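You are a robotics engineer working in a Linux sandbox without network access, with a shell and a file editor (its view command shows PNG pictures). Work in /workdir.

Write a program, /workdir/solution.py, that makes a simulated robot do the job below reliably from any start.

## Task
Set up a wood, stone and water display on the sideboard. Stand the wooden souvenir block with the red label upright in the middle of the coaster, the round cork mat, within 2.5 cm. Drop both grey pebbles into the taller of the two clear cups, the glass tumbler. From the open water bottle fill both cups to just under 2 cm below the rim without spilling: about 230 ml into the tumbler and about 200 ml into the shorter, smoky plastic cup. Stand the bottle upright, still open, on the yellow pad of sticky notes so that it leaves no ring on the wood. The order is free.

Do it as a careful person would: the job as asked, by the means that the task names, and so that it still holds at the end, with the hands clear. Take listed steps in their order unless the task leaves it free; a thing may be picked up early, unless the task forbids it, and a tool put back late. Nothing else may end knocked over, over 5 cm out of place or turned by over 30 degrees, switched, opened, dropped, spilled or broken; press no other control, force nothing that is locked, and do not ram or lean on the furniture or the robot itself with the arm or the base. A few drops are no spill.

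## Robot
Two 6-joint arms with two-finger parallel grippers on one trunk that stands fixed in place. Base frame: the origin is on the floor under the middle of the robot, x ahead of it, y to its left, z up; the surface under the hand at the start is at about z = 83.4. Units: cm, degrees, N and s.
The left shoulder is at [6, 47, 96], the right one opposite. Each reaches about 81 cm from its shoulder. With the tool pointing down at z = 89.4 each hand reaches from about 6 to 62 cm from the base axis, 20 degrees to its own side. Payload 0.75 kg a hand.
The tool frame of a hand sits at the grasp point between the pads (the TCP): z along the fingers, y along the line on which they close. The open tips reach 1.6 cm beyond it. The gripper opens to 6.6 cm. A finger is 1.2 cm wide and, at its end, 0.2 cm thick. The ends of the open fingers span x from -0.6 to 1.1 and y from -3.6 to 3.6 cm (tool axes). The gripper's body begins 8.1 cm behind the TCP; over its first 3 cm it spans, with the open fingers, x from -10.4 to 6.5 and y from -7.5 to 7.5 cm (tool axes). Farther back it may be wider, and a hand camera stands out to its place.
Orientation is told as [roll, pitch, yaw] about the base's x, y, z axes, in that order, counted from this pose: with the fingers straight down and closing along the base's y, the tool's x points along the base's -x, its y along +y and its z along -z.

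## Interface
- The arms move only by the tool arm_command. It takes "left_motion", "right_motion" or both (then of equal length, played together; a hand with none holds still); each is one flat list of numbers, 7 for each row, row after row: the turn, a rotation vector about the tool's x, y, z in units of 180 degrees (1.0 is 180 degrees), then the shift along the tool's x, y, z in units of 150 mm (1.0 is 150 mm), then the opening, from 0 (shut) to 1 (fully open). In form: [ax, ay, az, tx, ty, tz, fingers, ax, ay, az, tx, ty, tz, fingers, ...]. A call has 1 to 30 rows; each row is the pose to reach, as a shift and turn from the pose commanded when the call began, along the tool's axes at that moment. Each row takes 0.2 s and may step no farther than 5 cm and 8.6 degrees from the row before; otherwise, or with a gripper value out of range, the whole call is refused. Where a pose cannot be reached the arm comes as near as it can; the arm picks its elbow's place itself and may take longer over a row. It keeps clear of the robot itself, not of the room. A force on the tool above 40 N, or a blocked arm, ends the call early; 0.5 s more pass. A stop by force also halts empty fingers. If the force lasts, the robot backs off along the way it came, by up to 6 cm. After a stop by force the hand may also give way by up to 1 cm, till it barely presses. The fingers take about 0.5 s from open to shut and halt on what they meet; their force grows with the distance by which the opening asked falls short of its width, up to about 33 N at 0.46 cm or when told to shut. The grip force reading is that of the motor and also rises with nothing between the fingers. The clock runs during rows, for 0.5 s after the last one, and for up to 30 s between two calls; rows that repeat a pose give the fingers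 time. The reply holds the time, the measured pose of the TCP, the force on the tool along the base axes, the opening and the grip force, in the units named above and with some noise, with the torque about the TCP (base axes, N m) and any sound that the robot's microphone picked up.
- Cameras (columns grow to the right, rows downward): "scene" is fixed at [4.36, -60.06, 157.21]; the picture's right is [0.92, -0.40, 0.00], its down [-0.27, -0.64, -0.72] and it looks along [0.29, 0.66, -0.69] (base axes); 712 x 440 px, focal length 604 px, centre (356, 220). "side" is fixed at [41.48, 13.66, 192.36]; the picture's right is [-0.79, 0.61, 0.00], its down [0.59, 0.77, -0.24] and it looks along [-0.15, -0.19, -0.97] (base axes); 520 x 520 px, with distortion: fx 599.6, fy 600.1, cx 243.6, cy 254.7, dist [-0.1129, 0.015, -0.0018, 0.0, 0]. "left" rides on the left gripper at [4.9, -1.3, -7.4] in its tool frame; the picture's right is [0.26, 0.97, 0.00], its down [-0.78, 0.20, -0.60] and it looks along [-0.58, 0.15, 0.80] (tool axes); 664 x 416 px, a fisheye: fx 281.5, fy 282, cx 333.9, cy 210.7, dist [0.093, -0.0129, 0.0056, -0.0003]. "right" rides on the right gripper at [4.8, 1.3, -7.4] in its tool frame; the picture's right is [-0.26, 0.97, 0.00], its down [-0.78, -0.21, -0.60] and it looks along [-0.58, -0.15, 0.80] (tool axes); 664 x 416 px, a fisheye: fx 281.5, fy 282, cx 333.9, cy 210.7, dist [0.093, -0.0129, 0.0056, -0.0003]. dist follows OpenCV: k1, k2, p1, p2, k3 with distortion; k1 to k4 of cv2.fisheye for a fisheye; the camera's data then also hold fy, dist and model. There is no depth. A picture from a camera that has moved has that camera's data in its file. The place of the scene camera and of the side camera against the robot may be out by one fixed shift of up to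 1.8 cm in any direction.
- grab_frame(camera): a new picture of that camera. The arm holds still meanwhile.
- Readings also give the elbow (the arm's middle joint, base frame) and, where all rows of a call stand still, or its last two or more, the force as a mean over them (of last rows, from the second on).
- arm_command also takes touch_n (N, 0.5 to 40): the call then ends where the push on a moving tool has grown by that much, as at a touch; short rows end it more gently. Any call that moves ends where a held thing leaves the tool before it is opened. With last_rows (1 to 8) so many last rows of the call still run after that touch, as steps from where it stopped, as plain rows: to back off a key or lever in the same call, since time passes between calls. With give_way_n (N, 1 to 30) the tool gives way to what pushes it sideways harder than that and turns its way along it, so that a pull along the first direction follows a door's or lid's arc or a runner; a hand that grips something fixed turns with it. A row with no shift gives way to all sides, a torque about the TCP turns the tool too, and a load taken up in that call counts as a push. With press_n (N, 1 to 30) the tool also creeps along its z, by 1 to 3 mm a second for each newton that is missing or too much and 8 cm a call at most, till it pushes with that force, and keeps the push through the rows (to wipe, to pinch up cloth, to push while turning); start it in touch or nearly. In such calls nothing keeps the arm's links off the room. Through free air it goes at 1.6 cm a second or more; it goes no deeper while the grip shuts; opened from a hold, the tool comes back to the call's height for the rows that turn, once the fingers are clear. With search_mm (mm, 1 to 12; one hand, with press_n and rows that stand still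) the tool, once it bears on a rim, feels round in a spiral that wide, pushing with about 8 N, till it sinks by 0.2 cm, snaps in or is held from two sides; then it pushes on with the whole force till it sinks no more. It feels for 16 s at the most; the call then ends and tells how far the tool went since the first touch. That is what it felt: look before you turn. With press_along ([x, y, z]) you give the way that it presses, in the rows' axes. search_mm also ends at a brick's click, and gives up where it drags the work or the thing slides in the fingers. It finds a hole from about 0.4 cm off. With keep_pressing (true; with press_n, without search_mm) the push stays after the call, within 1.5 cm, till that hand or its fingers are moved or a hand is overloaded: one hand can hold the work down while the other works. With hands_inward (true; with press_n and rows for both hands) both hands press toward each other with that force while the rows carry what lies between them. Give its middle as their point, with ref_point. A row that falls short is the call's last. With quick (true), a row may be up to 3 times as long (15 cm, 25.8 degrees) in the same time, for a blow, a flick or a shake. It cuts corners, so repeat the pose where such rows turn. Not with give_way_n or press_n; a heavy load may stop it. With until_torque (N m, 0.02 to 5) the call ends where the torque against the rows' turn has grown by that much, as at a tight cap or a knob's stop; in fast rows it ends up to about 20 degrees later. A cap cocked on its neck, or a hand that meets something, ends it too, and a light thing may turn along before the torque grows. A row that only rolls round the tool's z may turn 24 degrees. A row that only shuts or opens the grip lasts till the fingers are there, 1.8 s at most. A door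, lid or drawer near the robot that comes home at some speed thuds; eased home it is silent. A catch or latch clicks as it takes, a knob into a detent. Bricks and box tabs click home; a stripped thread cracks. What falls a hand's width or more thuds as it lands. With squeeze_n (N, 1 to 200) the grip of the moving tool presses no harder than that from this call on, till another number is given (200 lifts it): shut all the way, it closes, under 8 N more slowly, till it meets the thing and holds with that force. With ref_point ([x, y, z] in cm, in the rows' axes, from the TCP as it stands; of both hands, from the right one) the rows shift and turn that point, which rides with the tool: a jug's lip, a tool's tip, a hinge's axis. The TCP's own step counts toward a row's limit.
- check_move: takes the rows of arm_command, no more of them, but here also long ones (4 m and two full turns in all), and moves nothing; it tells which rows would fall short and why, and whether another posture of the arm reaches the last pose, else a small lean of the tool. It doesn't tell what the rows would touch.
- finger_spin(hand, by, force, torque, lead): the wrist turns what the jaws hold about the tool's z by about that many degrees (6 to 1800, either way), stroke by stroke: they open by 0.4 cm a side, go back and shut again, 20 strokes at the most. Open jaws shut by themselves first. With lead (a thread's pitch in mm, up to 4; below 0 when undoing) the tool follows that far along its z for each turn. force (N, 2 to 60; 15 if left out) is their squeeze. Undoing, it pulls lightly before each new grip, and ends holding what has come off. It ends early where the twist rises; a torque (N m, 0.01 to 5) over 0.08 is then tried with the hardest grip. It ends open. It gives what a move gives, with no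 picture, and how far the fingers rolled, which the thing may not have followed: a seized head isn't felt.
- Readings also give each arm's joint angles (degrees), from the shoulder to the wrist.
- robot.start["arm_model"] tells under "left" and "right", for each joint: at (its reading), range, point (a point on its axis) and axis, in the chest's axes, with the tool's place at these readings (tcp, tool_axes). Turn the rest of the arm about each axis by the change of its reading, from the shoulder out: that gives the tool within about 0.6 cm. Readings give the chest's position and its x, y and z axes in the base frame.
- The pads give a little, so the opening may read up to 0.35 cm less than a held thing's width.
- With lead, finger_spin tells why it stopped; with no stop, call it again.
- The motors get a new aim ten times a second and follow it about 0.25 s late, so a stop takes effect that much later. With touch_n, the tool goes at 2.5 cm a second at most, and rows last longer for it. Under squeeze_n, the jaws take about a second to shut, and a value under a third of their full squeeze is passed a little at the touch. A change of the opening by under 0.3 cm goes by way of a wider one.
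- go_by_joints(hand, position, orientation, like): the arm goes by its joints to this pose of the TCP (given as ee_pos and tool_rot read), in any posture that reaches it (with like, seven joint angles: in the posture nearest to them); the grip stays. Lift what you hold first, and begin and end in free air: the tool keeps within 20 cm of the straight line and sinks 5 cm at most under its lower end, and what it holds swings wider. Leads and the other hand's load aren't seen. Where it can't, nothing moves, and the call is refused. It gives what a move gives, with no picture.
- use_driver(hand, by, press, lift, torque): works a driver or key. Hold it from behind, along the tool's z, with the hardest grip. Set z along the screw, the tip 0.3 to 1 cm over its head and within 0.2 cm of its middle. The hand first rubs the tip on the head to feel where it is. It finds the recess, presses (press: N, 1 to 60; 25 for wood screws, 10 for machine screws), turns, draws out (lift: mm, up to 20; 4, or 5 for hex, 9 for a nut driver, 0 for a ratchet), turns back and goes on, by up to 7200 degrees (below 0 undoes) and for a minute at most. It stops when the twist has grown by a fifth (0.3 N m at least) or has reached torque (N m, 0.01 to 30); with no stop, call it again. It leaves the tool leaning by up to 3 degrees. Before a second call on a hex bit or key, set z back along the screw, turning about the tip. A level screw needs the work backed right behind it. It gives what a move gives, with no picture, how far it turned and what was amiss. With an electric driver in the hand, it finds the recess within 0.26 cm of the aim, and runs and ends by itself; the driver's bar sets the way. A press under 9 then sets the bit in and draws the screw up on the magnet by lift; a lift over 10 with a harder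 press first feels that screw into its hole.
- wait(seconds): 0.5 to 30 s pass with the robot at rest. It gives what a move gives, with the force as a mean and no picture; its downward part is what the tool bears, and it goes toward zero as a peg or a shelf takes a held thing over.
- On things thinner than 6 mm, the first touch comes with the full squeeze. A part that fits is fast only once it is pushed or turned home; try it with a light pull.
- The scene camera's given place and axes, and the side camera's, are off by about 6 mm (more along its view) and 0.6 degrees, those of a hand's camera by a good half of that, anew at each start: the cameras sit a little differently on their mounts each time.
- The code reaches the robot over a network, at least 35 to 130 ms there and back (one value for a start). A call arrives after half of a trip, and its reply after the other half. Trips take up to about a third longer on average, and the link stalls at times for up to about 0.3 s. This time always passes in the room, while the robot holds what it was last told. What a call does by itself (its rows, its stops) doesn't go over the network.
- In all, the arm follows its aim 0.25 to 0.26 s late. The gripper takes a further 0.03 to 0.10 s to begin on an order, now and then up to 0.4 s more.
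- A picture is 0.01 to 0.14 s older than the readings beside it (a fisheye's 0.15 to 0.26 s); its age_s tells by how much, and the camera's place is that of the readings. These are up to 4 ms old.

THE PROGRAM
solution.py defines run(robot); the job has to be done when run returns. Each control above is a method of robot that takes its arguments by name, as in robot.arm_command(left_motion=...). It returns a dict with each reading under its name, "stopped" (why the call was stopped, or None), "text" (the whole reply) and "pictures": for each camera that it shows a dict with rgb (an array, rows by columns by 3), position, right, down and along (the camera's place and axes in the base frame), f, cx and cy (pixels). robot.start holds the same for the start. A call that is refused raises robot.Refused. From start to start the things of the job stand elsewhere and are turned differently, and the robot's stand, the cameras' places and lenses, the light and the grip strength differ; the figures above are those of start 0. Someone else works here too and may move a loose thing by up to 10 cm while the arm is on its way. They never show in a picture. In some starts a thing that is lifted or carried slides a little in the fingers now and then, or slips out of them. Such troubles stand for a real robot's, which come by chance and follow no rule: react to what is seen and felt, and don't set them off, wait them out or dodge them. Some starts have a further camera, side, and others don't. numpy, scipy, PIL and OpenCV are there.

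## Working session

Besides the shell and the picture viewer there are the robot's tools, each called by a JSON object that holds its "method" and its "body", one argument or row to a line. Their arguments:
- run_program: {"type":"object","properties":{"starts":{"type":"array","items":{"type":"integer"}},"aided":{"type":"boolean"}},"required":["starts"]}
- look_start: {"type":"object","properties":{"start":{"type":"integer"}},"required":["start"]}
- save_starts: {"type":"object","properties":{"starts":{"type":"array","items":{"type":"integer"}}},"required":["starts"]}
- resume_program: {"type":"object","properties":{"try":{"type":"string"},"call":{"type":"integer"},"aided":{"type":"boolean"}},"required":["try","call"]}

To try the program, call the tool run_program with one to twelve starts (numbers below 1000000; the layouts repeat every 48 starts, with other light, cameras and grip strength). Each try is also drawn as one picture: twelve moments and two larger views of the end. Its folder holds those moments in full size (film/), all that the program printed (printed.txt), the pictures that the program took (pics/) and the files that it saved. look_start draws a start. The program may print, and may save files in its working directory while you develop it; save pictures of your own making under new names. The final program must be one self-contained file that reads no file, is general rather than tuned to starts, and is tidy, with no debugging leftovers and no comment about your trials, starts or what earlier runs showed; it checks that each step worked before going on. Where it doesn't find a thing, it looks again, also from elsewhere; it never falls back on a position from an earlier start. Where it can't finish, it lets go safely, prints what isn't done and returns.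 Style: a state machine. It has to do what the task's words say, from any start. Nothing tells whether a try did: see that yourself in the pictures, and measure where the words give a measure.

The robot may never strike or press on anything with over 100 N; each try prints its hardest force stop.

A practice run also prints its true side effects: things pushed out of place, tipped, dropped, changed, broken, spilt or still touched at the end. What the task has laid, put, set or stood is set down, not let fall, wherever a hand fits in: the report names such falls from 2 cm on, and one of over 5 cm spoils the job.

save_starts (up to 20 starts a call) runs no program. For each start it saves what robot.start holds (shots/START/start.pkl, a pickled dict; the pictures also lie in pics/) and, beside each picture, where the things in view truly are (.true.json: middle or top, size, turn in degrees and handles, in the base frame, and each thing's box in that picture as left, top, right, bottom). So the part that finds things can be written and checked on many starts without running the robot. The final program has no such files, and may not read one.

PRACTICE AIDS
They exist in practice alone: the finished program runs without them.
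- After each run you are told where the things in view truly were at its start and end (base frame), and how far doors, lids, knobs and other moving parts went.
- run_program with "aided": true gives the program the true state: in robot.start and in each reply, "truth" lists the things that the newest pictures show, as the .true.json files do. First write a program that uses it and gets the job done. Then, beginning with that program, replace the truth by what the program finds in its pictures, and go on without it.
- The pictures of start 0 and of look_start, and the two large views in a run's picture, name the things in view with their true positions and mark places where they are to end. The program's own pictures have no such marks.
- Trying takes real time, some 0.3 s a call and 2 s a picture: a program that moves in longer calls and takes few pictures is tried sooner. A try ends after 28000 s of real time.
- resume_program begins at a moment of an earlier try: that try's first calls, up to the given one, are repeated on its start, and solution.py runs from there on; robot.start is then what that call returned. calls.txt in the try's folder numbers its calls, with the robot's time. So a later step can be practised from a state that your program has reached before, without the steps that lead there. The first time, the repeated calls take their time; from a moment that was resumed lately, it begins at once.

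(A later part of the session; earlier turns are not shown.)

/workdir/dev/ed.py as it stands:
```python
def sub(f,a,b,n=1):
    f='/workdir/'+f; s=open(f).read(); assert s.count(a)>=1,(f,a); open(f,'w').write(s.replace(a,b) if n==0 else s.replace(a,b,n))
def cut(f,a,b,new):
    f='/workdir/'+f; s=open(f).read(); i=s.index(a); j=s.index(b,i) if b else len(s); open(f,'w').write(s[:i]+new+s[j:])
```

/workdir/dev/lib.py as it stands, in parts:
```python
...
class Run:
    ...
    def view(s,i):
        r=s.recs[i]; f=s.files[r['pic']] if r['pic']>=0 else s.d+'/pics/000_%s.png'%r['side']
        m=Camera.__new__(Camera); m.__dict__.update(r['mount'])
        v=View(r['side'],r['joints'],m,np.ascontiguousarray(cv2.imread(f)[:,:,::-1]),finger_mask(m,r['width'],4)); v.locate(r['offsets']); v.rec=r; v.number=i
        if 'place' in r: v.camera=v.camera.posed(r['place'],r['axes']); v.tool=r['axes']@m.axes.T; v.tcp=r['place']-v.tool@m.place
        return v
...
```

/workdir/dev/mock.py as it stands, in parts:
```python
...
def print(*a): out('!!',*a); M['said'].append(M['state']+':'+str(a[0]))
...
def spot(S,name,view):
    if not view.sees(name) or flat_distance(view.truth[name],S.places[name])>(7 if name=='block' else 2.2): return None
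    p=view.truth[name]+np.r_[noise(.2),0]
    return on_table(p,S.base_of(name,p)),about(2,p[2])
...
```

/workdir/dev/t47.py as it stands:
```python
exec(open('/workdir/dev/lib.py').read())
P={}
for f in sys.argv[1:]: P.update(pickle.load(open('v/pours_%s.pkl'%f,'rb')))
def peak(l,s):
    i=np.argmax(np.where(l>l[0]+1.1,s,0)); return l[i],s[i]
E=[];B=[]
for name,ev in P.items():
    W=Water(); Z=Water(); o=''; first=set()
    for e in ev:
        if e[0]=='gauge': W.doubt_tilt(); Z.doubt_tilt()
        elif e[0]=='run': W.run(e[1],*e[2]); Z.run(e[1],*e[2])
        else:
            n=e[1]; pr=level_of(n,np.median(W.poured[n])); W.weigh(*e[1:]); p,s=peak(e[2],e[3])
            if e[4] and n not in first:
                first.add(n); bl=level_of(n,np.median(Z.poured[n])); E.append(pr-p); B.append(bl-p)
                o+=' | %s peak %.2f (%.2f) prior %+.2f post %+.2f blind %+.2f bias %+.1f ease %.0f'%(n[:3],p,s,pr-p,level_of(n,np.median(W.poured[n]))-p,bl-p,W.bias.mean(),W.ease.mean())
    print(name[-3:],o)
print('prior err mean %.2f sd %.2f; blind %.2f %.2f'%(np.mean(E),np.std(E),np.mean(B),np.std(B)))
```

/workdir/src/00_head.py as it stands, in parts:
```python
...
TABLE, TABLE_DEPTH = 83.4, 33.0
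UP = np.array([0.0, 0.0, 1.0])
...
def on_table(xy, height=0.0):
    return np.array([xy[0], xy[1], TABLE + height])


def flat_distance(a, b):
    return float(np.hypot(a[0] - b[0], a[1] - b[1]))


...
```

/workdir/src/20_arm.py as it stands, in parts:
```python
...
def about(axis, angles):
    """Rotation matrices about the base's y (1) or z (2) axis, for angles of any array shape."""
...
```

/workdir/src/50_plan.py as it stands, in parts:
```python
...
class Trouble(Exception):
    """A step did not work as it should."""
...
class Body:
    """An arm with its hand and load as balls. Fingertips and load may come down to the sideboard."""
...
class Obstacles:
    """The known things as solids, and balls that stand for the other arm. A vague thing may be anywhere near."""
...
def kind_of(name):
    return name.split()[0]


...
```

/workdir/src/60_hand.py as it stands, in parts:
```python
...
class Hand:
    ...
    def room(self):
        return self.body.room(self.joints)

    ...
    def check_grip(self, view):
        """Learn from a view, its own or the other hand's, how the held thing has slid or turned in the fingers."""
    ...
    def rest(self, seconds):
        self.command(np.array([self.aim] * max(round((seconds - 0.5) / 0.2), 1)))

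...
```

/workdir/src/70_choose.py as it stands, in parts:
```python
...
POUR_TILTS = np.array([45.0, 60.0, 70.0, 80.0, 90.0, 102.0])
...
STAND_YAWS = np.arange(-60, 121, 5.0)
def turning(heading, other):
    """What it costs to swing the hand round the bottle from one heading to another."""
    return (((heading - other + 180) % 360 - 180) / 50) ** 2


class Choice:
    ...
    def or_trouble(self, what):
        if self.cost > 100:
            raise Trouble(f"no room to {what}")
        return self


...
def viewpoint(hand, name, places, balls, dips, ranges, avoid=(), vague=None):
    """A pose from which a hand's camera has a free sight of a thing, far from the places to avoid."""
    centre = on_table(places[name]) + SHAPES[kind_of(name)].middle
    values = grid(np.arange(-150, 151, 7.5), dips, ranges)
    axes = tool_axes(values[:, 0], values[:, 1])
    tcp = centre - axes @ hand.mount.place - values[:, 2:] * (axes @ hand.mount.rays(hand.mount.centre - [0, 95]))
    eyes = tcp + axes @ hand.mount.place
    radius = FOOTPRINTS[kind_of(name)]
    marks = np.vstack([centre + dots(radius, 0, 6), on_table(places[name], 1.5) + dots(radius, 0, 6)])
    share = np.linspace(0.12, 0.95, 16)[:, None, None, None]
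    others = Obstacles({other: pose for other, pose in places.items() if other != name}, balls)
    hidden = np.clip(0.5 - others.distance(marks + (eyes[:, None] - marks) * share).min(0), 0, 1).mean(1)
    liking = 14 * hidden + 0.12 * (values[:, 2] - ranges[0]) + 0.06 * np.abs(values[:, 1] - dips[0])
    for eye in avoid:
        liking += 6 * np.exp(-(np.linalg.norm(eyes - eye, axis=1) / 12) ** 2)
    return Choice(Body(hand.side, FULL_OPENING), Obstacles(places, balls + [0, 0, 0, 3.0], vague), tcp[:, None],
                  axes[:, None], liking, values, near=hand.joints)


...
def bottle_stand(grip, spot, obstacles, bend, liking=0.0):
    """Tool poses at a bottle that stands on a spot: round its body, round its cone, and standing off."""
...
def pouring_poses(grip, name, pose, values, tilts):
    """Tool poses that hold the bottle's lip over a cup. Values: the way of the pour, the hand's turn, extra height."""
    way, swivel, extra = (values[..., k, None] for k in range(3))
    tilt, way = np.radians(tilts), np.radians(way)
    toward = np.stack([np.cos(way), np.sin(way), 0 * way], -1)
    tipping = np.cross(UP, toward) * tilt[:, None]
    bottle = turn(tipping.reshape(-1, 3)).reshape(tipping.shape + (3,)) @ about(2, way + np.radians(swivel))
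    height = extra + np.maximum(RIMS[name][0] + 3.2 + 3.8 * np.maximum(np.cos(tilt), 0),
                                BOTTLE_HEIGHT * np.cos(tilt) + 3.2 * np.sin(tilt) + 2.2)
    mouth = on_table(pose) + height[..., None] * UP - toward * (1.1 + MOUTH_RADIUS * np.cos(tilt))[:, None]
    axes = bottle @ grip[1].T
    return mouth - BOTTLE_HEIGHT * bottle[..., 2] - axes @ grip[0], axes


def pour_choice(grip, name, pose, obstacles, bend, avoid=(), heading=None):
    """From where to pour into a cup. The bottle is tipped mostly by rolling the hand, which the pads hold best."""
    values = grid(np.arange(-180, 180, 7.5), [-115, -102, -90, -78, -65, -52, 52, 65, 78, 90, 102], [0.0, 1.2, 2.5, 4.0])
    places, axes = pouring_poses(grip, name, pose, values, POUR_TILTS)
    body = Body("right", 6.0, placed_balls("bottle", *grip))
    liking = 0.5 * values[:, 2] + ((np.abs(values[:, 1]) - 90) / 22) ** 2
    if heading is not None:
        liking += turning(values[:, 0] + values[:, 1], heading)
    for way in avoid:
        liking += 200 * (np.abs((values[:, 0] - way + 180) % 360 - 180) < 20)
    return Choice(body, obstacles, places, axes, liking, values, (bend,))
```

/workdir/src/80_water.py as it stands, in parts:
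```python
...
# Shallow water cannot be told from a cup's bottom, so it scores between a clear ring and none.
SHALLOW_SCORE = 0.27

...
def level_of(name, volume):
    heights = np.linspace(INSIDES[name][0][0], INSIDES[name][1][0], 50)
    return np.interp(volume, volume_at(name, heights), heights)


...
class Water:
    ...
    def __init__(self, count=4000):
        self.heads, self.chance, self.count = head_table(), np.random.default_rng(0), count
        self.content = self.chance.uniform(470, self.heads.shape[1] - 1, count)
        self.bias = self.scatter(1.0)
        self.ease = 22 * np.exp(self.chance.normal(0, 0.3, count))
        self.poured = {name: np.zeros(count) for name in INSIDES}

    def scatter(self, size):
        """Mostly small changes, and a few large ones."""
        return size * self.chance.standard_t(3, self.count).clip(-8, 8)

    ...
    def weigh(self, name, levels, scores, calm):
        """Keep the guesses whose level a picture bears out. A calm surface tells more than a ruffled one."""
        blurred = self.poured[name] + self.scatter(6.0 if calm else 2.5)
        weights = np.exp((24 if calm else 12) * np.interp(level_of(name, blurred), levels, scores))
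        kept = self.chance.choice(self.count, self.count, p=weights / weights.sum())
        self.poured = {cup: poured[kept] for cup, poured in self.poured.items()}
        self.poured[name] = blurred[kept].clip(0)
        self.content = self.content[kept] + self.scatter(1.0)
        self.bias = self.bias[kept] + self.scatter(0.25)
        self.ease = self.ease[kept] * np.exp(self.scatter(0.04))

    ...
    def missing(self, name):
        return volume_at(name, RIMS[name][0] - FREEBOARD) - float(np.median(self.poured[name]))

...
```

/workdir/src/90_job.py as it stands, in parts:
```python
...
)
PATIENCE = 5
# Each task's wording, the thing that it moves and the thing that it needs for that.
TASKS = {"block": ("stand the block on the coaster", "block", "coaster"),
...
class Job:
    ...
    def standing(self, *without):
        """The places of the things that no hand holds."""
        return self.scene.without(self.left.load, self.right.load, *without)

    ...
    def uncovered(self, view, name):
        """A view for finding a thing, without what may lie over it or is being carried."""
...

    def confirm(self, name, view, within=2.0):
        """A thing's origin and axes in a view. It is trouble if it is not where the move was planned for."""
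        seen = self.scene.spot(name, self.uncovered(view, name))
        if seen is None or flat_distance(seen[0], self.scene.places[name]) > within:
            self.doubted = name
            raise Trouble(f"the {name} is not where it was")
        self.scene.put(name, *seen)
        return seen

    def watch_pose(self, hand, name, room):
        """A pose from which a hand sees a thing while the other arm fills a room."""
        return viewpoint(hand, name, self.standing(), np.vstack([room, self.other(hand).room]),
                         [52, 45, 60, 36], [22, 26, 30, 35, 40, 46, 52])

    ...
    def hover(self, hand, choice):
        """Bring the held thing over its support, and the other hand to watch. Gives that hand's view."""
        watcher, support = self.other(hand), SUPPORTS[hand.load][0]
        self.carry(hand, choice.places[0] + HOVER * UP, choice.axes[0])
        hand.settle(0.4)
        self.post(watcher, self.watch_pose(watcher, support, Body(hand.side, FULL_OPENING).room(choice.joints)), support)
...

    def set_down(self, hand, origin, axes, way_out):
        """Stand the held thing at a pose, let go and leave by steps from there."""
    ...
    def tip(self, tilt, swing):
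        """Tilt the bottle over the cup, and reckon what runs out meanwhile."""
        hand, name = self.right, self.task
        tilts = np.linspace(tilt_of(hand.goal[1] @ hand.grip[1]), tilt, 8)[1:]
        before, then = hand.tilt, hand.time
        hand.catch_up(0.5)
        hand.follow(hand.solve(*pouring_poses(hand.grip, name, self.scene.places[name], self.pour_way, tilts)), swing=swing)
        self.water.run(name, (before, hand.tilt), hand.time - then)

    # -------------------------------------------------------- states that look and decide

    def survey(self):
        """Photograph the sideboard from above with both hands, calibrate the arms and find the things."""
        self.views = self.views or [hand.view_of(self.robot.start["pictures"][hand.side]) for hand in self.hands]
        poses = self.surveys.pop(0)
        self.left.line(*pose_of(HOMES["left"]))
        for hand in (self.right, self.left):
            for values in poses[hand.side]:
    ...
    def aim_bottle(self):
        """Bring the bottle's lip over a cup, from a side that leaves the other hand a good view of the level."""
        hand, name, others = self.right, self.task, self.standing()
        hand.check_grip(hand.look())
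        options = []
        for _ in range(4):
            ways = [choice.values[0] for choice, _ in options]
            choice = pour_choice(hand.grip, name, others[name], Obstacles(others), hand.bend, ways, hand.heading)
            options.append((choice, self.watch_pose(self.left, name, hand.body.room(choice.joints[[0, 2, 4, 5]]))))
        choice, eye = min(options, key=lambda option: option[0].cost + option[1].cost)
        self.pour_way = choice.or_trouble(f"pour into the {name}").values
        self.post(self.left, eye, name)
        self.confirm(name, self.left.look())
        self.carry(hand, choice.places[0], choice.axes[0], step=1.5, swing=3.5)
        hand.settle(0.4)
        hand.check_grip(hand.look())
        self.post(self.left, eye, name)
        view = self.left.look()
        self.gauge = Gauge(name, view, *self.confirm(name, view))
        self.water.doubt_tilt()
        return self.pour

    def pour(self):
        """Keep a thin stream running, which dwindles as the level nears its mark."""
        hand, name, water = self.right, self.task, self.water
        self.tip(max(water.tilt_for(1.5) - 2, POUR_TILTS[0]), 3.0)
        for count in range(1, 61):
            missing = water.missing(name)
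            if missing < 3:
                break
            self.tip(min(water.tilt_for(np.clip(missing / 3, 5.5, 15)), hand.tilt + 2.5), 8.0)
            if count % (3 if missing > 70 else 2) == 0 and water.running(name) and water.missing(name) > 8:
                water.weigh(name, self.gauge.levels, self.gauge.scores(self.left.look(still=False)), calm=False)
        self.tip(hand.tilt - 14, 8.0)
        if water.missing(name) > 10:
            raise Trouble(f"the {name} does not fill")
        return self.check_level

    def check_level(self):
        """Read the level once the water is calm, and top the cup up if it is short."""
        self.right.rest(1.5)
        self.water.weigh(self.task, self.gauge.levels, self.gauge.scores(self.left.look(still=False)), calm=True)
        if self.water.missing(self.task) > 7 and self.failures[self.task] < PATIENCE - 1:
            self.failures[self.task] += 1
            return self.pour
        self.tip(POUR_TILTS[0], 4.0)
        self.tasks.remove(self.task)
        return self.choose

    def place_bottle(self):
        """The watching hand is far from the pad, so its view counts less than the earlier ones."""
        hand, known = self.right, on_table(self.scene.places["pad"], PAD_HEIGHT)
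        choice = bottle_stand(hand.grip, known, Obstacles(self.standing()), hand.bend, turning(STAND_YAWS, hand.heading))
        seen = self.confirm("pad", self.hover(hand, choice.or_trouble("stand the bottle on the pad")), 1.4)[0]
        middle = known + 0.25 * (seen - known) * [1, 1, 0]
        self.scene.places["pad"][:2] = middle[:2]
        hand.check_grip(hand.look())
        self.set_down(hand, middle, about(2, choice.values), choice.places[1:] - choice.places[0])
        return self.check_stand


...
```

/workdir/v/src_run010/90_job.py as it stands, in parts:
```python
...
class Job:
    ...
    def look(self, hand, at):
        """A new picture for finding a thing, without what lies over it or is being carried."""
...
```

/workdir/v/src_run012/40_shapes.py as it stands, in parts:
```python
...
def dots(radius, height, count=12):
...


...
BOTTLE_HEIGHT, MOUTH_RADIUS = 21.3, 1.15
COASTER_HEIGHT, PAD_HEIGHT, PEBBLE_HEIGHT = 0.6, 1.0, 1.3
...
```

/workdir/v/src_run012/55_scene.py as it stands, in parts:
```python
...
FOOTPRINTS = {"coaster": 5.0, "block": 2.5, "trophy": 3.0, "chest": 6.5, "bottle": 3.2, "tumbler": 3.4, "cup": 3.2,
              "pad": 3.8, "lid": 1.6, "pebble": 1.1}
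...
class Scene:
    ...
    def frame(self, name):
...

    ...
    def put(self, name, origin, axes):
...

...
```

```bash
cd /workdir; python - <<'E'
exec(open('/workdir/dev/ed.py').read())
sub('src/80_water.py',"self.ease = 22 * np.exp(self.chance.normal(0, 0.3, count))","self.ease = 25 * np.exp(self.chance.normal(0, 0.25, count))")
cut('src/80_water.py',"        blurred = self.poured[name]","        self.bias = self.bias[kept]","""        more = np.maximum(self.scatter(6.0 if calm else 2.5), -self.poured[name])
        borne_out = np.interp(level_of(name, self.poured[name] + more), levels, np.maximum(scores, NOISE_SCORE))
        weights = np.exp((24 if calm else 14) * borne_out)
        kept = self.chance.choice(self.count, self.count, p=weights / weights.sum())
        self.poured = {cup: (poured + more * (cup == name))[kept] for cup, poured in self.poured.items()}
        self.content = np.maximum(self.content - more, 0)[kept]
""")
sub('src/80_water.py',"SHALLOW_SCORE = 0.27","SHALLOW_SCORE, NOISE_SCORE = 0.27, 0.16")
sub('src/70_choose.py',"""    mouth = on_table(pose) + height[..., None] * UP - toward * (1.1 + MOUTH_RADIUS * np.cos(tilt))[:, None]
""","""    throw = 1.55 + 0.15 * extra + MOUTH_RADIUS * np.cos(tilt)
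    mouth = on_table(pose) + height[..., None] * UP - toward * throw[..., None]
""")
sub('src/70_choose.py',"liking = 0.5 * values[:, 2] + (","liking = 0.25 * values[:, 2] ** 2 + (")
sub('src/70_choose.py',"""    radius = FOOTPRINTS[kind_of(name)]
    marks = np.vstack([centre + dots(radius, 0, 6), on_table(places[name], 1.5) + dots(radius, 0, 6)])
""","""    heights = np.maximum((centre[2] - TABLE) * np.array([0.35, 1.0, 1.5]), 1.0)
    marks = on_table(places[name]) + np.vstack([dots(FOOTPRINTS[kind_of(name)], height, 6) for height in heights])
""")
sub('src/70_choose.py',"liking = 14 * hidden","liking = 22 * hidden")
cut('src/90_job.py',"    def confirm(self","    def watch_pose",'''    def confirm(self, name, view, slack=0.0):
        """A thing's origin and axes in a view. It is trouble if it is not where the move was planned for.

        slack: so much of the difference is put down to the seeing hand, if the other one is going to act.
        """
        seen, known = self.scene.spot(name, self.uncovered(view, name)), self.scene.frame(name)[0]
        if seen is None or flat_distance(seen[0], known) > 2.2:
            self.doubted = name
            raise Trouble(f"the {name} is not where it was")
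        share = 1 - slack / max(flat_distance(seen[0], known), slack, 0.01)
        self.scene.put(name, known + share * (seen[0] - known), seen[1])
        return seen

''')
sub('src/90_job.py',"        self.confirm(name, self.left.look())\n","        self.confirm(name, self.left.look(), WATCHER_SLACK)\n")
sub('src/90_job.py',"*self.confirm(name, view))","*self.confirm(name, view, WATCHER_SLACK))")
sub('src/90_job.py',"PATIENCE = 5\n","PATIENCE, WATCHER_SLACK = 5, 1.1\n")
sub('src/90_job.py',"water.weigh(name, self.gauge.levels, self.gauge.scores(self.left.look(still=False)), calm=False)","self.read_level(calm=False)")
cut('src/90_job.py',"        self.tip(hand.tilt - 14, 8.0)","    def place_bottle",'''        self.tip(hand.tilt - 14, 8.0)
        self.tip(POUR_TILTS[0], 4.0)
        return self.check_level

    def check_level(self):
        """Read the level once the water is calm, and top the cup up if it is short and the bottle is not empty."""
        name, water = self.task, self.water
        self.right.rest(0.9)
        self.read_level(calm=True)
        self.failures[name] += 1
        if water.missing(name) > 7 and self.failures[name] < PATIENCE - 1 and np.median(water.content) > 5:
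            return self.pour
        if abs(water.missing(name)) < 20:
            self.tasks.remove(name)
        else:
            print(f"The {name} has {-water.missing(name):+.0f} ml against its mark.")
            self.failures[name] = PATIENCE
        return self.choose

''')
sub('src/90_job.py',"    # -------------------------------------------------------- states that look",'''    def read_level(self, calm):
        scores = self.gauge.scores(self.left.look(still=False), Body("right", self.right.width).room(self.right.joints))
        self.water.weigh(self.task, self.gauge.levels, scores, calm)

    # -------------------------------------------------------- states that look''')
cut('src/90_job.py',"    def place_bottle","        hand.check_grip(hand.look())\n        self.set_down(hand, middle, about(2, choice.values), choice.places[1:]",'''    def place_bottle(self):
        hand = self.right
        choice = bottle_stand(hand.grip, on_table(self.scene.places["pad"], PAD_HEIGHT), Obstacles(self.standing()),
                              hand.bend, turning(STAND_YAWS, hand.heading)).or_trouble("stand the bottle on the pad")
        self.confirm("pad", self.hover(hand, choice), WATCHER_SLACK)
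        middle = on_table(self.scene.places["pad"], PAD_HEIGHT)
''')
E
python dev/t47.py 013; grep -h -A1 -E "spot (block|coaster)|held v1[0-9] |refind block" runs/013_*/dev.txt | grep -E "spot (block|coaster)|held v1[0-9] |refind block" | cut -c10-190
```

```text
116  | tum peak 7.35 (0.48) prior +0.01 post -0.01 blind -0.33 bias +0.3 ease 29 | cup peak 5.25 (0.57) prior +0.14 post +0.04 blind +0.25 bias -0.0 ease 28
117  | tum peak 7.00 (0.41) prior +0.42 post +0.15 blind +0.12 bias -0.0 ease 28 | cup peak 5.00 (0.42) prior -0.22 post -0.07 blind -0.13 bias -0.3 ease 27
118  | tum peak 7.45 (0.41) prior -0.05 post -0.00 blind -0.23 bias +0.1 ease 29 | cup peak 5.25 (0.63) prior +0.04 post -0.01 blind +0.31 bias -0.4 ease 28
119  | tum peak 7.10 (0.44) prior +0.33 post +0.08 blind -0.13 bias +0.3 ease 29 | cup peak 5.55 (0.71) prior -0.04 post -0.03 blind +0.09 bias -0.1 ease 29
120  | tum peak 7.40 (0.38) prior +0.05 post +0.05 blind -0.32 bias +0.4 ease 29 | cup peak 5.60 (0.68) prior -0.16 post -0.03 blind +0.20 bias -0.1 ease 26
121  | tum peak 6.85 (0.47) prior +0.54 post +0.13 blind +1.06 bias -1.6 ease 26 | cup peak 5.55 (0.64) prior +0.07 post +0.02 blind -0.78 bias -1.4 ease 29
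122  | tum peak 7.35 (0.43) prior +0.01 post +0.01 blind +0.29 bias -0.5 ease 26 | cup peak 5.65 (0.78) prior -0.14 post -0.05 blind -0.27 bias -0.3 ease 25
124  | tum peak 7.60 (0.45) prior -0.18 post -0.05 blind -0.71 bias +1.1 ease 26 | cup peak 5.70 (0.69) prior -0.06 post -0.03 blind +0.18 bias +0.8 ease 26
127  | tum peak 7.65 (0.36) prior -0.13 post -0.00 blind -0.10 bias -0.0 ease 27 | cup peak 5.70 (0.74) prior -0.13 post -0.05 blind -0.08 bias -0.0 ease 27
prior err mean 0.03 sd 0.21; blind -0.03 0.41
    spot block v12 left range 26 scores [0.61 0.61 0.19] err [-0.17 -0.29  0.03] yaw -1 tilt 0.3
    held v13 [ 0.35  0.04 -0.14 -0.05] change [0. 0. 0.] [0. 0. 0.] tilt 0.1 w 0.93 true tilt 0 centre err [ 0.09 -0.33 -0.04]
    spot coaster v13 right range 26 scores [0.7  0.68 0.48] err [-0.19 -0.15  0.34] yaw 0 tilt 0.5
    refind block [14, 15]  0.61[46.5 21.5 -0. ] 0.52[46.6 20.7 -0. ] 0.43[46.3 23.1 -0. ]; 0.65[46.3 21.8 -0. ] 0.48[45.8 21.7 -0.1] 0.46[46.3 20.4 -0. ]; -> [46.31 21.75 -0.  ] tru
    spot block v12 left range 19 scores [0.48 0.49 0.42] err [ 0.03 -0.   -0.41] yaw -0 tilt 0.4
    held v13 [0.26 0.08 0.06 0.01] change [0. 0. 0.] [0. 0. 0.] tilt 0.5 w 4.94 true tilt 1 centre err [-0.14  0.18 -0.39]
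    spot coaster v13 right range 27 scores [0.69 0.73 0.3 ] err [ 0.37 -0.72 -0.11] yaw -0 tilt 0.2
    refind block [14, 15]  0.63[36.  25.   0.3] 0.53[36.  25.7  0.3] 0.47[36.4 23.7  0.2]; 0.56[35.7 25.2  0.2] 0.56[35.8 25.2  0.2]; -> [35.95 25.    0.28] truth [35.55 25.07 84.  
    spot block v12 right range 27 scores [0.49 0.56 0.56] err [0.42 1.02 0.23] yaw -1 tilt 0.4
    held v13 [0.2  0.23 0.17 0.03] change [0. 0. 0.] [0. 0. 0.] tilt 0.1 w 0.93 true tilt 11 centre err [0.45 2.08 0.98]
    spot coaster v13 left range 26 scores [0.72 0.72 0.29] err [0.28 0.52 0.31] yaw 0 tilt 0.6
    refind block [14, 15]  0.56[33.5  9.3 -0.4] 0.44[33.   8.1 -0.4]; 0.64[32.9  9.3 -0.3] 0.49[32.7  8.1 -0.2]; -> [32.92  9.26 -0.32] truth [32.55  8.87 84.  ]
    spot block v12 left range 19 scores [0.43 0.42 0.42] err [-0.4  -0.31 -0.13] yaw 0 tilt 0.6
    held v13 [ 0.34  0.16  0.05 -0.04] change [0. 0. 0.] [0. 0. 0.] tilt 0.5 w 4.92 true tilt 1 centre err [-0.18 -0.29 -0.04]
    spot coaster v13 right range 26 scores [0.68 0.68 0.65] err [-0.7  -0.17  0.15] yaw 0 tilt 0.5
    refind block [14, 15]  0.64[35.8 30.8  0.3] 0.55[35.9 30.4  0.3]; 0.63[35.7 31.   0.3] 0.63[35.6 31.   0.3]; -> [35.8  30.82  0.31] truth [35.87 30.97 84.  ]
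    spot block v12 right range 27 scores [0.52 0.57 0.52] err [-0.53  0.76  0.12] yaw -0 tilt 0.1
    held v13 [ 0.48 -0.02  0.09 -0.11] change [ 0.88 -0.7  -0.19] [-2.2 -6.5 -0.9] tilt 6.8 w 0.93 true tilt 0 centre err [-0.34  0.45 -0.03]
    spot coaster v13 left range 26 scores [0.71 0.69 0.38] err [-0.7   0.03  0.28] yaw 0 tilt 0.5
    refind block [14, 15]  0.58[36.2 18.8 -0.2] 0.48[36.  17.3 -0.3]; 0.66[36.  19.  -0.3] 0.53[35.8 17.9 -0.3]; -> [36.04 19.   -0.25] truth [36.42 18.97 84.  ]
    spot block v12 left range 27 scores [0.65 0.59 0.34] err [ 0.33  0.69 -0.14] yaw 0 tilt 0.6
    held v13 [0.54 0.42 0.31 0.33] change [-0.13 -0.36 -0.01] [-2.9 -1.2 -0.4] tilt 3.3 w 0.97 true tilt 2 centre err [ 0.1   0.35 -0.6 ]
    spot coaster v13 right range 30 scores [0.66 0.72 0.5 ] err [ 0.17 -0.95 -0.1 ] yaw 0 tilt 0.4
    refind block [14, 15]  0.58[31.  17.7  0. ] 0.58[30.9 17.8  0. ] 0.53[31.2 18.   0.1]; 0.60[30.9 17.7  0. ] 0.60[30.9 17.8  0. ]; -> [30.91 17.71  0.  ] truth [30.58 17.1  84.  
    spot block v12 right range 27 scores [0.61 0.61 0.48] err [ 0.04  1.03 -0.22] yaw 1 tilt 0.7
    held v13 [ 0.46  0.03  0.09 -0.01] change [ 1.04 -0.88 -0.28] [-4.  -3.7 -3.2] tilt 5.4 w 0.94 true tilt 0 centre err [ 0.47  0.54 -0.54]
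    spot coaster v13 left range 26 scores [0.69 0.69 0.27] err [-0.35  0.79 -0.03] yaw 0 tilt 0.3
    refind block [14, 15]  0.57[31.4 16.3 -0.5] 0.45[30.7 14.5 -0.6]; 0.64[31.5 16.7 -0.5] 0.58[31.3 17.1 -0.4] 0.44[30.8 15.3 -0.3]; -> [31.47 16.65 -0.45] truth [31.38 15.82 84.  
    spot block v12 right range 27 scores [0.53 0.57 0.37] err [ 0.1  -0.28  0.28] yaw -0 tilt 0.4
    spot block v12 left range 19 scores [0.41 0.47 0.36] err [6.   2.1  0.13] yaw 44 tilt 0.4
    refind block [13, 14]  0.63[38.1 -1.8  0. ] 0.55[38.1 -0.4 -0. ] 0.46[37.5 -4.4 -0.1]; -> [38.05 -1.8   0.  ] truth [38.6 -1.1 83.4]
    spot block v15 left range 19 scores [0.48 0.56 0.43] err [-0.75 -2.11  0.09] yaw 1 tilt 0.5
    held v16 [0.37 0.21 0.34 0.28] change [0. 0. 0.] [0. 0. 0.] tilt 0.4 w 4.94 true tilt 1 centre err [-0.41 -1.93  0.14]
    spot coaster v16 right range 26 scores [0.63 0.7  0.32] err [-0.49  0.46  0.41] yaw 0 tilt 0.6
    refind block [17, 18]  0.55[37.5 19.5  0. ]; 0.62[37.4 19.6  0. ] 0.62[37.4 19.6  0. ]; -> [37.36 19.63  0.04] truth [37.98 20.1  84.  ]
    spot block v12 right range 27 scores [0.47 0.6  0.41] err [ 0.99 -1.53  0.  ] yaw 0 tilt 0.9
    spot block v12 left range 27 scores [0.62 0.61 0.44] err [-0.7  -0.34  0.03] yaw -0 tilt 0.1
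    held v13 [0.34 0.35 0.21 0.08] change [0. 0. 0.] [0. 0. 0.] tilt 0.3 w 0.93 true tilt 0 centre err [-0.08 -0.62 -0.04]
    spot coaster v13 right range 26 scores [0.71 0.67 0.69] err [-0.56 -0.77  0.23] yaw 0 tilt 1.1
    refind block [14, 15]  0.54[35.4 33.   0. ] 0.46[35.6 32.5 -0. ]; 0.57[35.1 33.  -0. ]; -> [35.14 32.96 -0.04] truth [35.28 33.2  84.  ]
```

```bash
cd /workdir; cat dev/t41.py dev/crop.py; sed -n 1,200p dev/mock.py | cut -c1-220
```

```text
exec(open('/workdir/dev/lib.py').read())
# fit the block's dimensions from hand-picked clear views
ims=[]
for d,i in (('116',13),('116',15),('118',12),('118',15),('120',13),('127',13),('124',15),('116',12)):
    R=Run('013_start'+d); v=R.view(i); o,a=true_frame(v,'block'); S=SHAPES['block']
    G=[(o+[x,y,z],a) for x in (-.6,0,.6) for y in (-.6,0,.6) for z in (-.5,.5)]
    F=[fit(S,v,*g,o,(0.04,0.5,0.3,0.05),0.5) for g in G]
    def sc(f):
        w=v.within(*f); p,t,seen=S.contours(np.zeros((1,3)),w.camera.place); uv,n=w.camera.outline(p,t); m=seen&w.shows(uv); return edge_agreement(w.field(1.2),uv,n)[m].mean()
    s=[sc(f) for f in F]; f=F[int(np.argmax(s))]; print(d,i,round(max(s),2),f[0]-o,np.degrees(turn_of(f[1]@a.T)),S.likeness([v.within(*f)],np.zeros((1,3)),.1))
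    K=2;H=90; im=overlay(v,'block',f,k=K); c=v.camera.pixels(f[0]+S.middle); ims.append(cv2.getRectSubPix(im,(2*H*K,2*H*K),tuple(map(float,(c+.5)*K)))[::-1,::-1].copy())
os.remove('v/a.png'); mont(ims,4,'v/a.png',['']*8)
# crop.py COLS HALF K run:views:name ... ; crops round the true place, green = truth, red = result (no overlay with name ending in -)
exec(open('/workdir/dev/lib.py').read())
ims=[];lab=[]; H=int(sys.argv[2]); K=int(sys.argv[3])
for a in sys.argv[4:]:
    d,vs,n=a.split(':'); R=Run(d); bare=n.endswith('-'); n=n.rstrip('-').replace('_',' ')
    for i in map(int,vs.split(',')):
        v=R.view(i); f=true_frame(v,n) or (on_table(v.rec['places'][n]),np.eye(3)); im=overlay(v,None if bare else n,f,k=K)
        for e in R.events:
            if not bare and e.get('view')==i and e['kind']=='spot' and e['result']: overlay(v,e['name'],e['result'],im,(0,0,255),K)
            if not bare and e.get('view')==i and e['kind']=='held': overlay(v,e['name'],e['frame'],im,(0,0,255),K)
        c=v.camera.pixels(f[0]+SHAPES[kind_of(n)].middle); ims.append(cv2.getRectSubPix(im,(2*H*K,2*H*K),tuple(map(float,(c+.5)*K)))[::-1,::-1].copy()); lab.append('%s v%d'%(R.name[-3:],i))
if os.path.exists('v/a.png'): os.remove('v/a.png')
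mont(ims,int(sys.argv[1]),'v/a.png',lab)
# kinematic mock: python dev/mock.py starts(seq like 0-47 or 3,5) seed [v] [move] [slip]
import os
os.environ['OMP_NUM_THREADS']=os.environ['OPENBLAS_NUM_THREADS']='1'
exec(open('/workdir/dev/lib.py').read())
import traceback, multiprocessing, builtins
cv2.setNumThreads(1)
M=dict()
def out(*a):
    M['log'].append(' '.join(str(x) for x in a))
    if M['v']: builtins.print(*a)
def print(*a): out('!!',*a); M['said'].append(M['state']+':'+str(a[0]))
class Refused(Exception): pass
class FakeRobot:
    Refused=Refused
    def __init__(s,st): s.start=st
class FakeView:
    def __init__(s,hand):
        s.side=hand.side; s.tcp,s.tool=hand.pose; s.camera=hand.mount.carried(s.tcp,s.tool); s.truth={k:v.copy() for k,v in M['truth'].items() if k not in M['held'].values()}
    def hiding(s,*a): return s
    def sees(s,name):
        if name not in s.truth: return False
        c=SHAPES[kind_of(name)].contours(s.truth[name][None],s.camera.place)[0][0]
        return ((np.linalg.norm(c-s.camera.place,axis=1)<62)&(np.abs(s.camera.pixels(c)-s.camera.centre)<s.camera.centre-4).all(1)).mean()>.3
calibrate_mount=lambda m,rgb:m
def calibrate_arms(views): return {s:np.zeros(6) for s in SHOULDERS}
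Hand.view_of=lambda h,p:FakeView(h)
def look(h,still=True):
    if still: h.rest(.7)
    M['pics']+=1; return FakeView(h)
Hand.look=look
def noise(sd): return M['rng'].normal(0,sd,2)
def survey(S,views):
    S.places={k:p+np.r_[noise(.3),0] for k,p in M['truth'].items()}
    if M['rng'].random()<.7: S.places['pebble 1'],S.places['pebble 2']=S.places['pebble 2'],S.places['pebble 1']; T=M['truth']; T['pebble 1'],T['pebble 2']=T['pebble 2'],T['pebble 1']
Scene.survey=survey
def spot(S,name,view):
    if not view.sees(name) or flat_distance(view.truth[name],S.places[name])>(7 if name=='block' else 2.2): return None
    p=view.truth[name]+np.r_[noise(.2),0]
    return on_table(p,S.base_of(name,p)),about(2,p[2])
Scene.spot=spot
def refind(S,name,views,reach,unturned=False):
    if any(v.sees(name) for v in views) and flat_distance(M['truth'][name],S.places[name])<reach:
        S.places[name]=M['truth'][name]+np.r_[noise(.25),0]; return True
    return False
Scene.refind=refind
Scene.pebbles_inside=lambda S,v:M['inside']
def check_grip(h,view):
    if not M.get('slid'):
        M['slid']=True; o,a=h.grip; r=M['rng']; t=turn(np.radians(r.normal(0,[1,3,1]))); h.grip=(t@(o-a[:,2]*abs(r.normal(0,.6))),t@a)
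Hand.check_grip=check_grip
WIDTH={'bottle':5.9,'pebble':2.1}
def command(h,aims,**k):
    if not np.isfinite(aims).all(): raise Exception('nan')
    P,A,_=forward(h.side,np.vstack([h.aim,aims]))
    if len(aims)>30 or np.linalg.norm(np.diff(P,axis=0),axis=1).max()>5 or np.degrees(np.linalg.norm(turn_of(A[1:]@np.swapaxes(A[:-1],1,2)),axis=1)).max()>8.6: out('ROW TOO LONG'); M['said'].append('ROW')
    spare=np.degrees(np.minimum(aims-JOINT_RANGES[:,0],JOINT_RANGES[:,1]-aims).min())
    if spare<-.5 or np.abs(aims[:,4]).min()<.12: M['said'].append('LIMIT %s %.0f q5 %.0f'%(M['state'],spare,np.degrees(np.abs(aims[:,4]).min())))
    M['t']+=.2*len(aims)+.6; M['calls']+=1; job=M['job']
    body=h.body; skip=list(M['held'].values())+M['near']
    for n,p in M['truth'].items():
        if n in skip or (n=='tumbler' and M['state']=='drop_pebble' and flat_distance(P[-1],p)<2.5 and flat_distance(P[0],p)<4): continue
        if M['state']=='survey' and n=='chest': continue
        g=(Obstacles({n:p}).distance(body.centres(aims))-body.radii).min()
        if g<M['gap'][0] and not (n in('coaster','pad') and h.load): M['gap']=(round(float(g),1),n,M['state'],h.side)
    g=(Obstacles({},job.other(h).room).distance(body.centres(aims))-body.radii).min()
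    if g<M['gap'][0]: M['gap']=(round(float(g),1),'arm',M['state'],h.side)
    if h.load=='bottle' and M['state'] not in('pour','check_level'):
        B=A@h.grip[1]; M['pitch']=max(M['pitch'],np.abs(np.degrees(np.arcsin((A[:,:,1]*np.cross(B[:,:,2],UP)).sum(1)))).max()); M['tilt']=max(M['tilt'],np.degrees(np.arccos(B[:,2,2].clip(-1,1))).max())
    h.aim=aims[-1]; h.readings=aims[-1].copy(); h.time=M['t']; tcp=h.pose[0]
    if M['held'].get(h.side):
        n=M['held'][h.side]
        if h.opening>h.width+.3 or (M['slip'] and h.load and M['rng'].random()<M['slip']):
            del M['held'][h.side]; o,a=h.held_pose()
            if h.load: out('SLIP',n); M['said'].append('(slip)'); o=o+np.r_[noise(1.5),0]; M['slip']=0
            M['truth'][n]=np.r_[o[:2],np.radians(heading_of(a[:,0]))]; M['near']=M['near']+[n]
            if kind_of(n)=='pebble' and flat_distance(o,M['truth']['tumbler'])<3: M['inside']+=1; del M['truth'][n]
            h.width=h.opening
    elif h.opening==0 and h.width>0:
        n=min((n for n in M['truth'] if kind_of(n) in('block','bottle','pebble')),key=lambda n:flat_distance(M['truth'][n],tcp))
        if flat_distance(M['truth'][n],tcp)<5: M['held'][h.side]=n; M['slid']=False; h.width=WIDTH.get(kind_of(n),1.0 if tcp[2]>TABLE+8 else 5.0)
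        else: h.width=0.
    else: h.width=h.opening
    if h.load and not h.holds: raise Trouble(f'the {h.load} slipped out of the fingers')
Hand.command=command
def take_posture(h,j): h.readings=j.copy(); h.aim,h.target,h.halted=j,j,False; M['t']+=2; M['calls']+=1
Hand.take_posture=take_posture
def touch_down(h,place,axes,early,*a,**k): h.line(place+(early+.4)*UP,axes,step=1.); h.line(place,axes); M['t']+=8
Hand.touch_down=touch_down
class Gauge:
    levels=None
    def __init__(s,*a): pass
    def scores(s,v): pass
def pour(job):
    job.tip(70,3.); job.tip(90 if job.task=='tumbler' else 100,8.); job.tip(80,8.); job.water.poured[job.task][:]=volume_at(job.task,RIMS[job.task][0]-FREEBOARD); M['t']+=30; M['filled'].append(job.task)
    return job.check_level
Job.pour=pour; Water.weigh=Water.run=lambda *a,**k:None
_heads=head_table(); head_table=lambda:_heads
def shove():
    name=M['move']; T=M['truth']
    for _ in range(200):
        p=T[name]+np.r_[heading_vector(M['rng'].uniform(0,360))[:2]*M['rng'].uniform(4,10),0]
        if p[0]>T['wall'][0]-32 and Obstacles(wo(T,name)).distance(on_table(p,.2)[None])[0]>FOOTPRINTS[kind_of(name)]+(3 if name=='block' else 1.5): T[name]=p; M['said'].append(f'(moved {name})'); break
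    M['move']=None
def state(n):
    f=getattr(Job,n)
    def g(job):
        M['state']=n; M['job']=job; out('%5.0f'%M['t'],'==',n,job.task)
        if n.startswith(('pick','drop')): M['near']=[TASKS[job.task][1]] if n.startswith('pick') else []
        elif n in('aim_bottle','place_bottle','place_block','finish'): M['near']=[]
        if M['move'] and job.task and M['move'] in TASKS[job.task][1:] and M['move'] not in M['held'].values() and n.startswith(('pick','place','drop','aim')): shove()
        if len(M['log'])>1500: raise Exception('endless')
        return f(job)
    g.__name__=n; setattr(Job,n,g)
for n in 'survey recover pick_block place_block pick_pebble drop_pebble check_pebble pick_bottle aim_bottle pour check_level place_bottle check_stand put_back finish'.split():
    if hasattr(Job,n): state(n)
_or=Choice.or_trouble
def or_trouble(c,what):
    out('      choice',what,'cost %.1f'%c.cost,np.round(c.values,2),'q',np.degrees(c.joints[0]).round(0)); M['cost']=max(M['cost'],(round(c.cost),what)); return _or(c,what)
Choice.or_trouble=or_trouble
def one(a):
    s,seed=a; rng=np.random.default_rng(s+1000*seed); T=true_places(s)
    if 'lid' not in T: T['lid']=T['chest']+[-3.7,-59.8,0]
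    for n in NEEDED: T[n]=T[n]+np.r_[rng.normal(0,.25,2),0]
    T['lamp']=np.array([T['wall'][0]-8.3,min(-48.5,T['lid'][1]-4.5,min(T[n][1] for n in NEEDED)-12),0])
    M.update(rng=rng,truth=T,first=dict(T),held={},near=[],log=[],said=[],t=0,calls=0,pics=0,inside=0,gap=(9,),cost=(0,''),v='v' in sys.argv,state='',filled=[],pitch=0,tilt=0,
             slip=.03*('slip' in sys.argv),move=NEEDED[rng.integers(8)] if 'move' in sys.argv else None)
    t0=time.process_time(); st=load(int(rng.integers(60)) if seed else s)[0]
    try: job=M['job']=Job(FakeRobot(st)); job.run()
    except Exception: M['said'].append(traceback.format_exc())
    ok=M['inside']==2 and len(set(M['filled']))==2 and flat_distance(T['block'],T['coaster'])<2.5 and flat_distance(T['bottle'],T['pad'])<1.5 and not M['held']
    said=[]; [said.append(x) for x in M['said'] if x not in said]
    return ok,M['gap'][0],len(M['said']),'%2d/%d %s t%3.0f cpu%3.0f pics%2d pitch%2.0f tilt%2.0f gap%s cost%s %d %s'%(s,seed,'ok  ' if ok else 'FAIL',M['t'],time.process_time()-t0,M['pics'],M['pitch'],M['tilt'],M['gap'],
def seq(a): return [x for p in a.split(',') for x in (range(int(p.split('-')[0]),int(p.split('-')[-1])+1))]
if __name__=='__main__':
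    jobs=[(s,k) for k in seq(sys.argv[2]) for s in seq(sys.argv[1])]; bad=0
    with multiprocessing.Pool(2) as P:
        for ok,gap,said,line in (P.imap(one,jobs) if len(jobs)>1 else map(one,jobs)):
            bad+=not ok
            if 'q' not in sys.argv or not ok or gap<0 or said>('move' in sys.argv or 'slip' in sys.argv)*3: builtins.print(line,flush=True)
    builtins.print('failed',bad,'of',len(jobs))
```

```bash
cd /workdir; python dev/crop.py 4 100 2 013_start116:12:block 013_start117:12:block 013_start118:12:block 013_start119:12:block 013_start120:12:block 013_start122:12:block 013_start124:12,15:block
```

```text
(no output)
```

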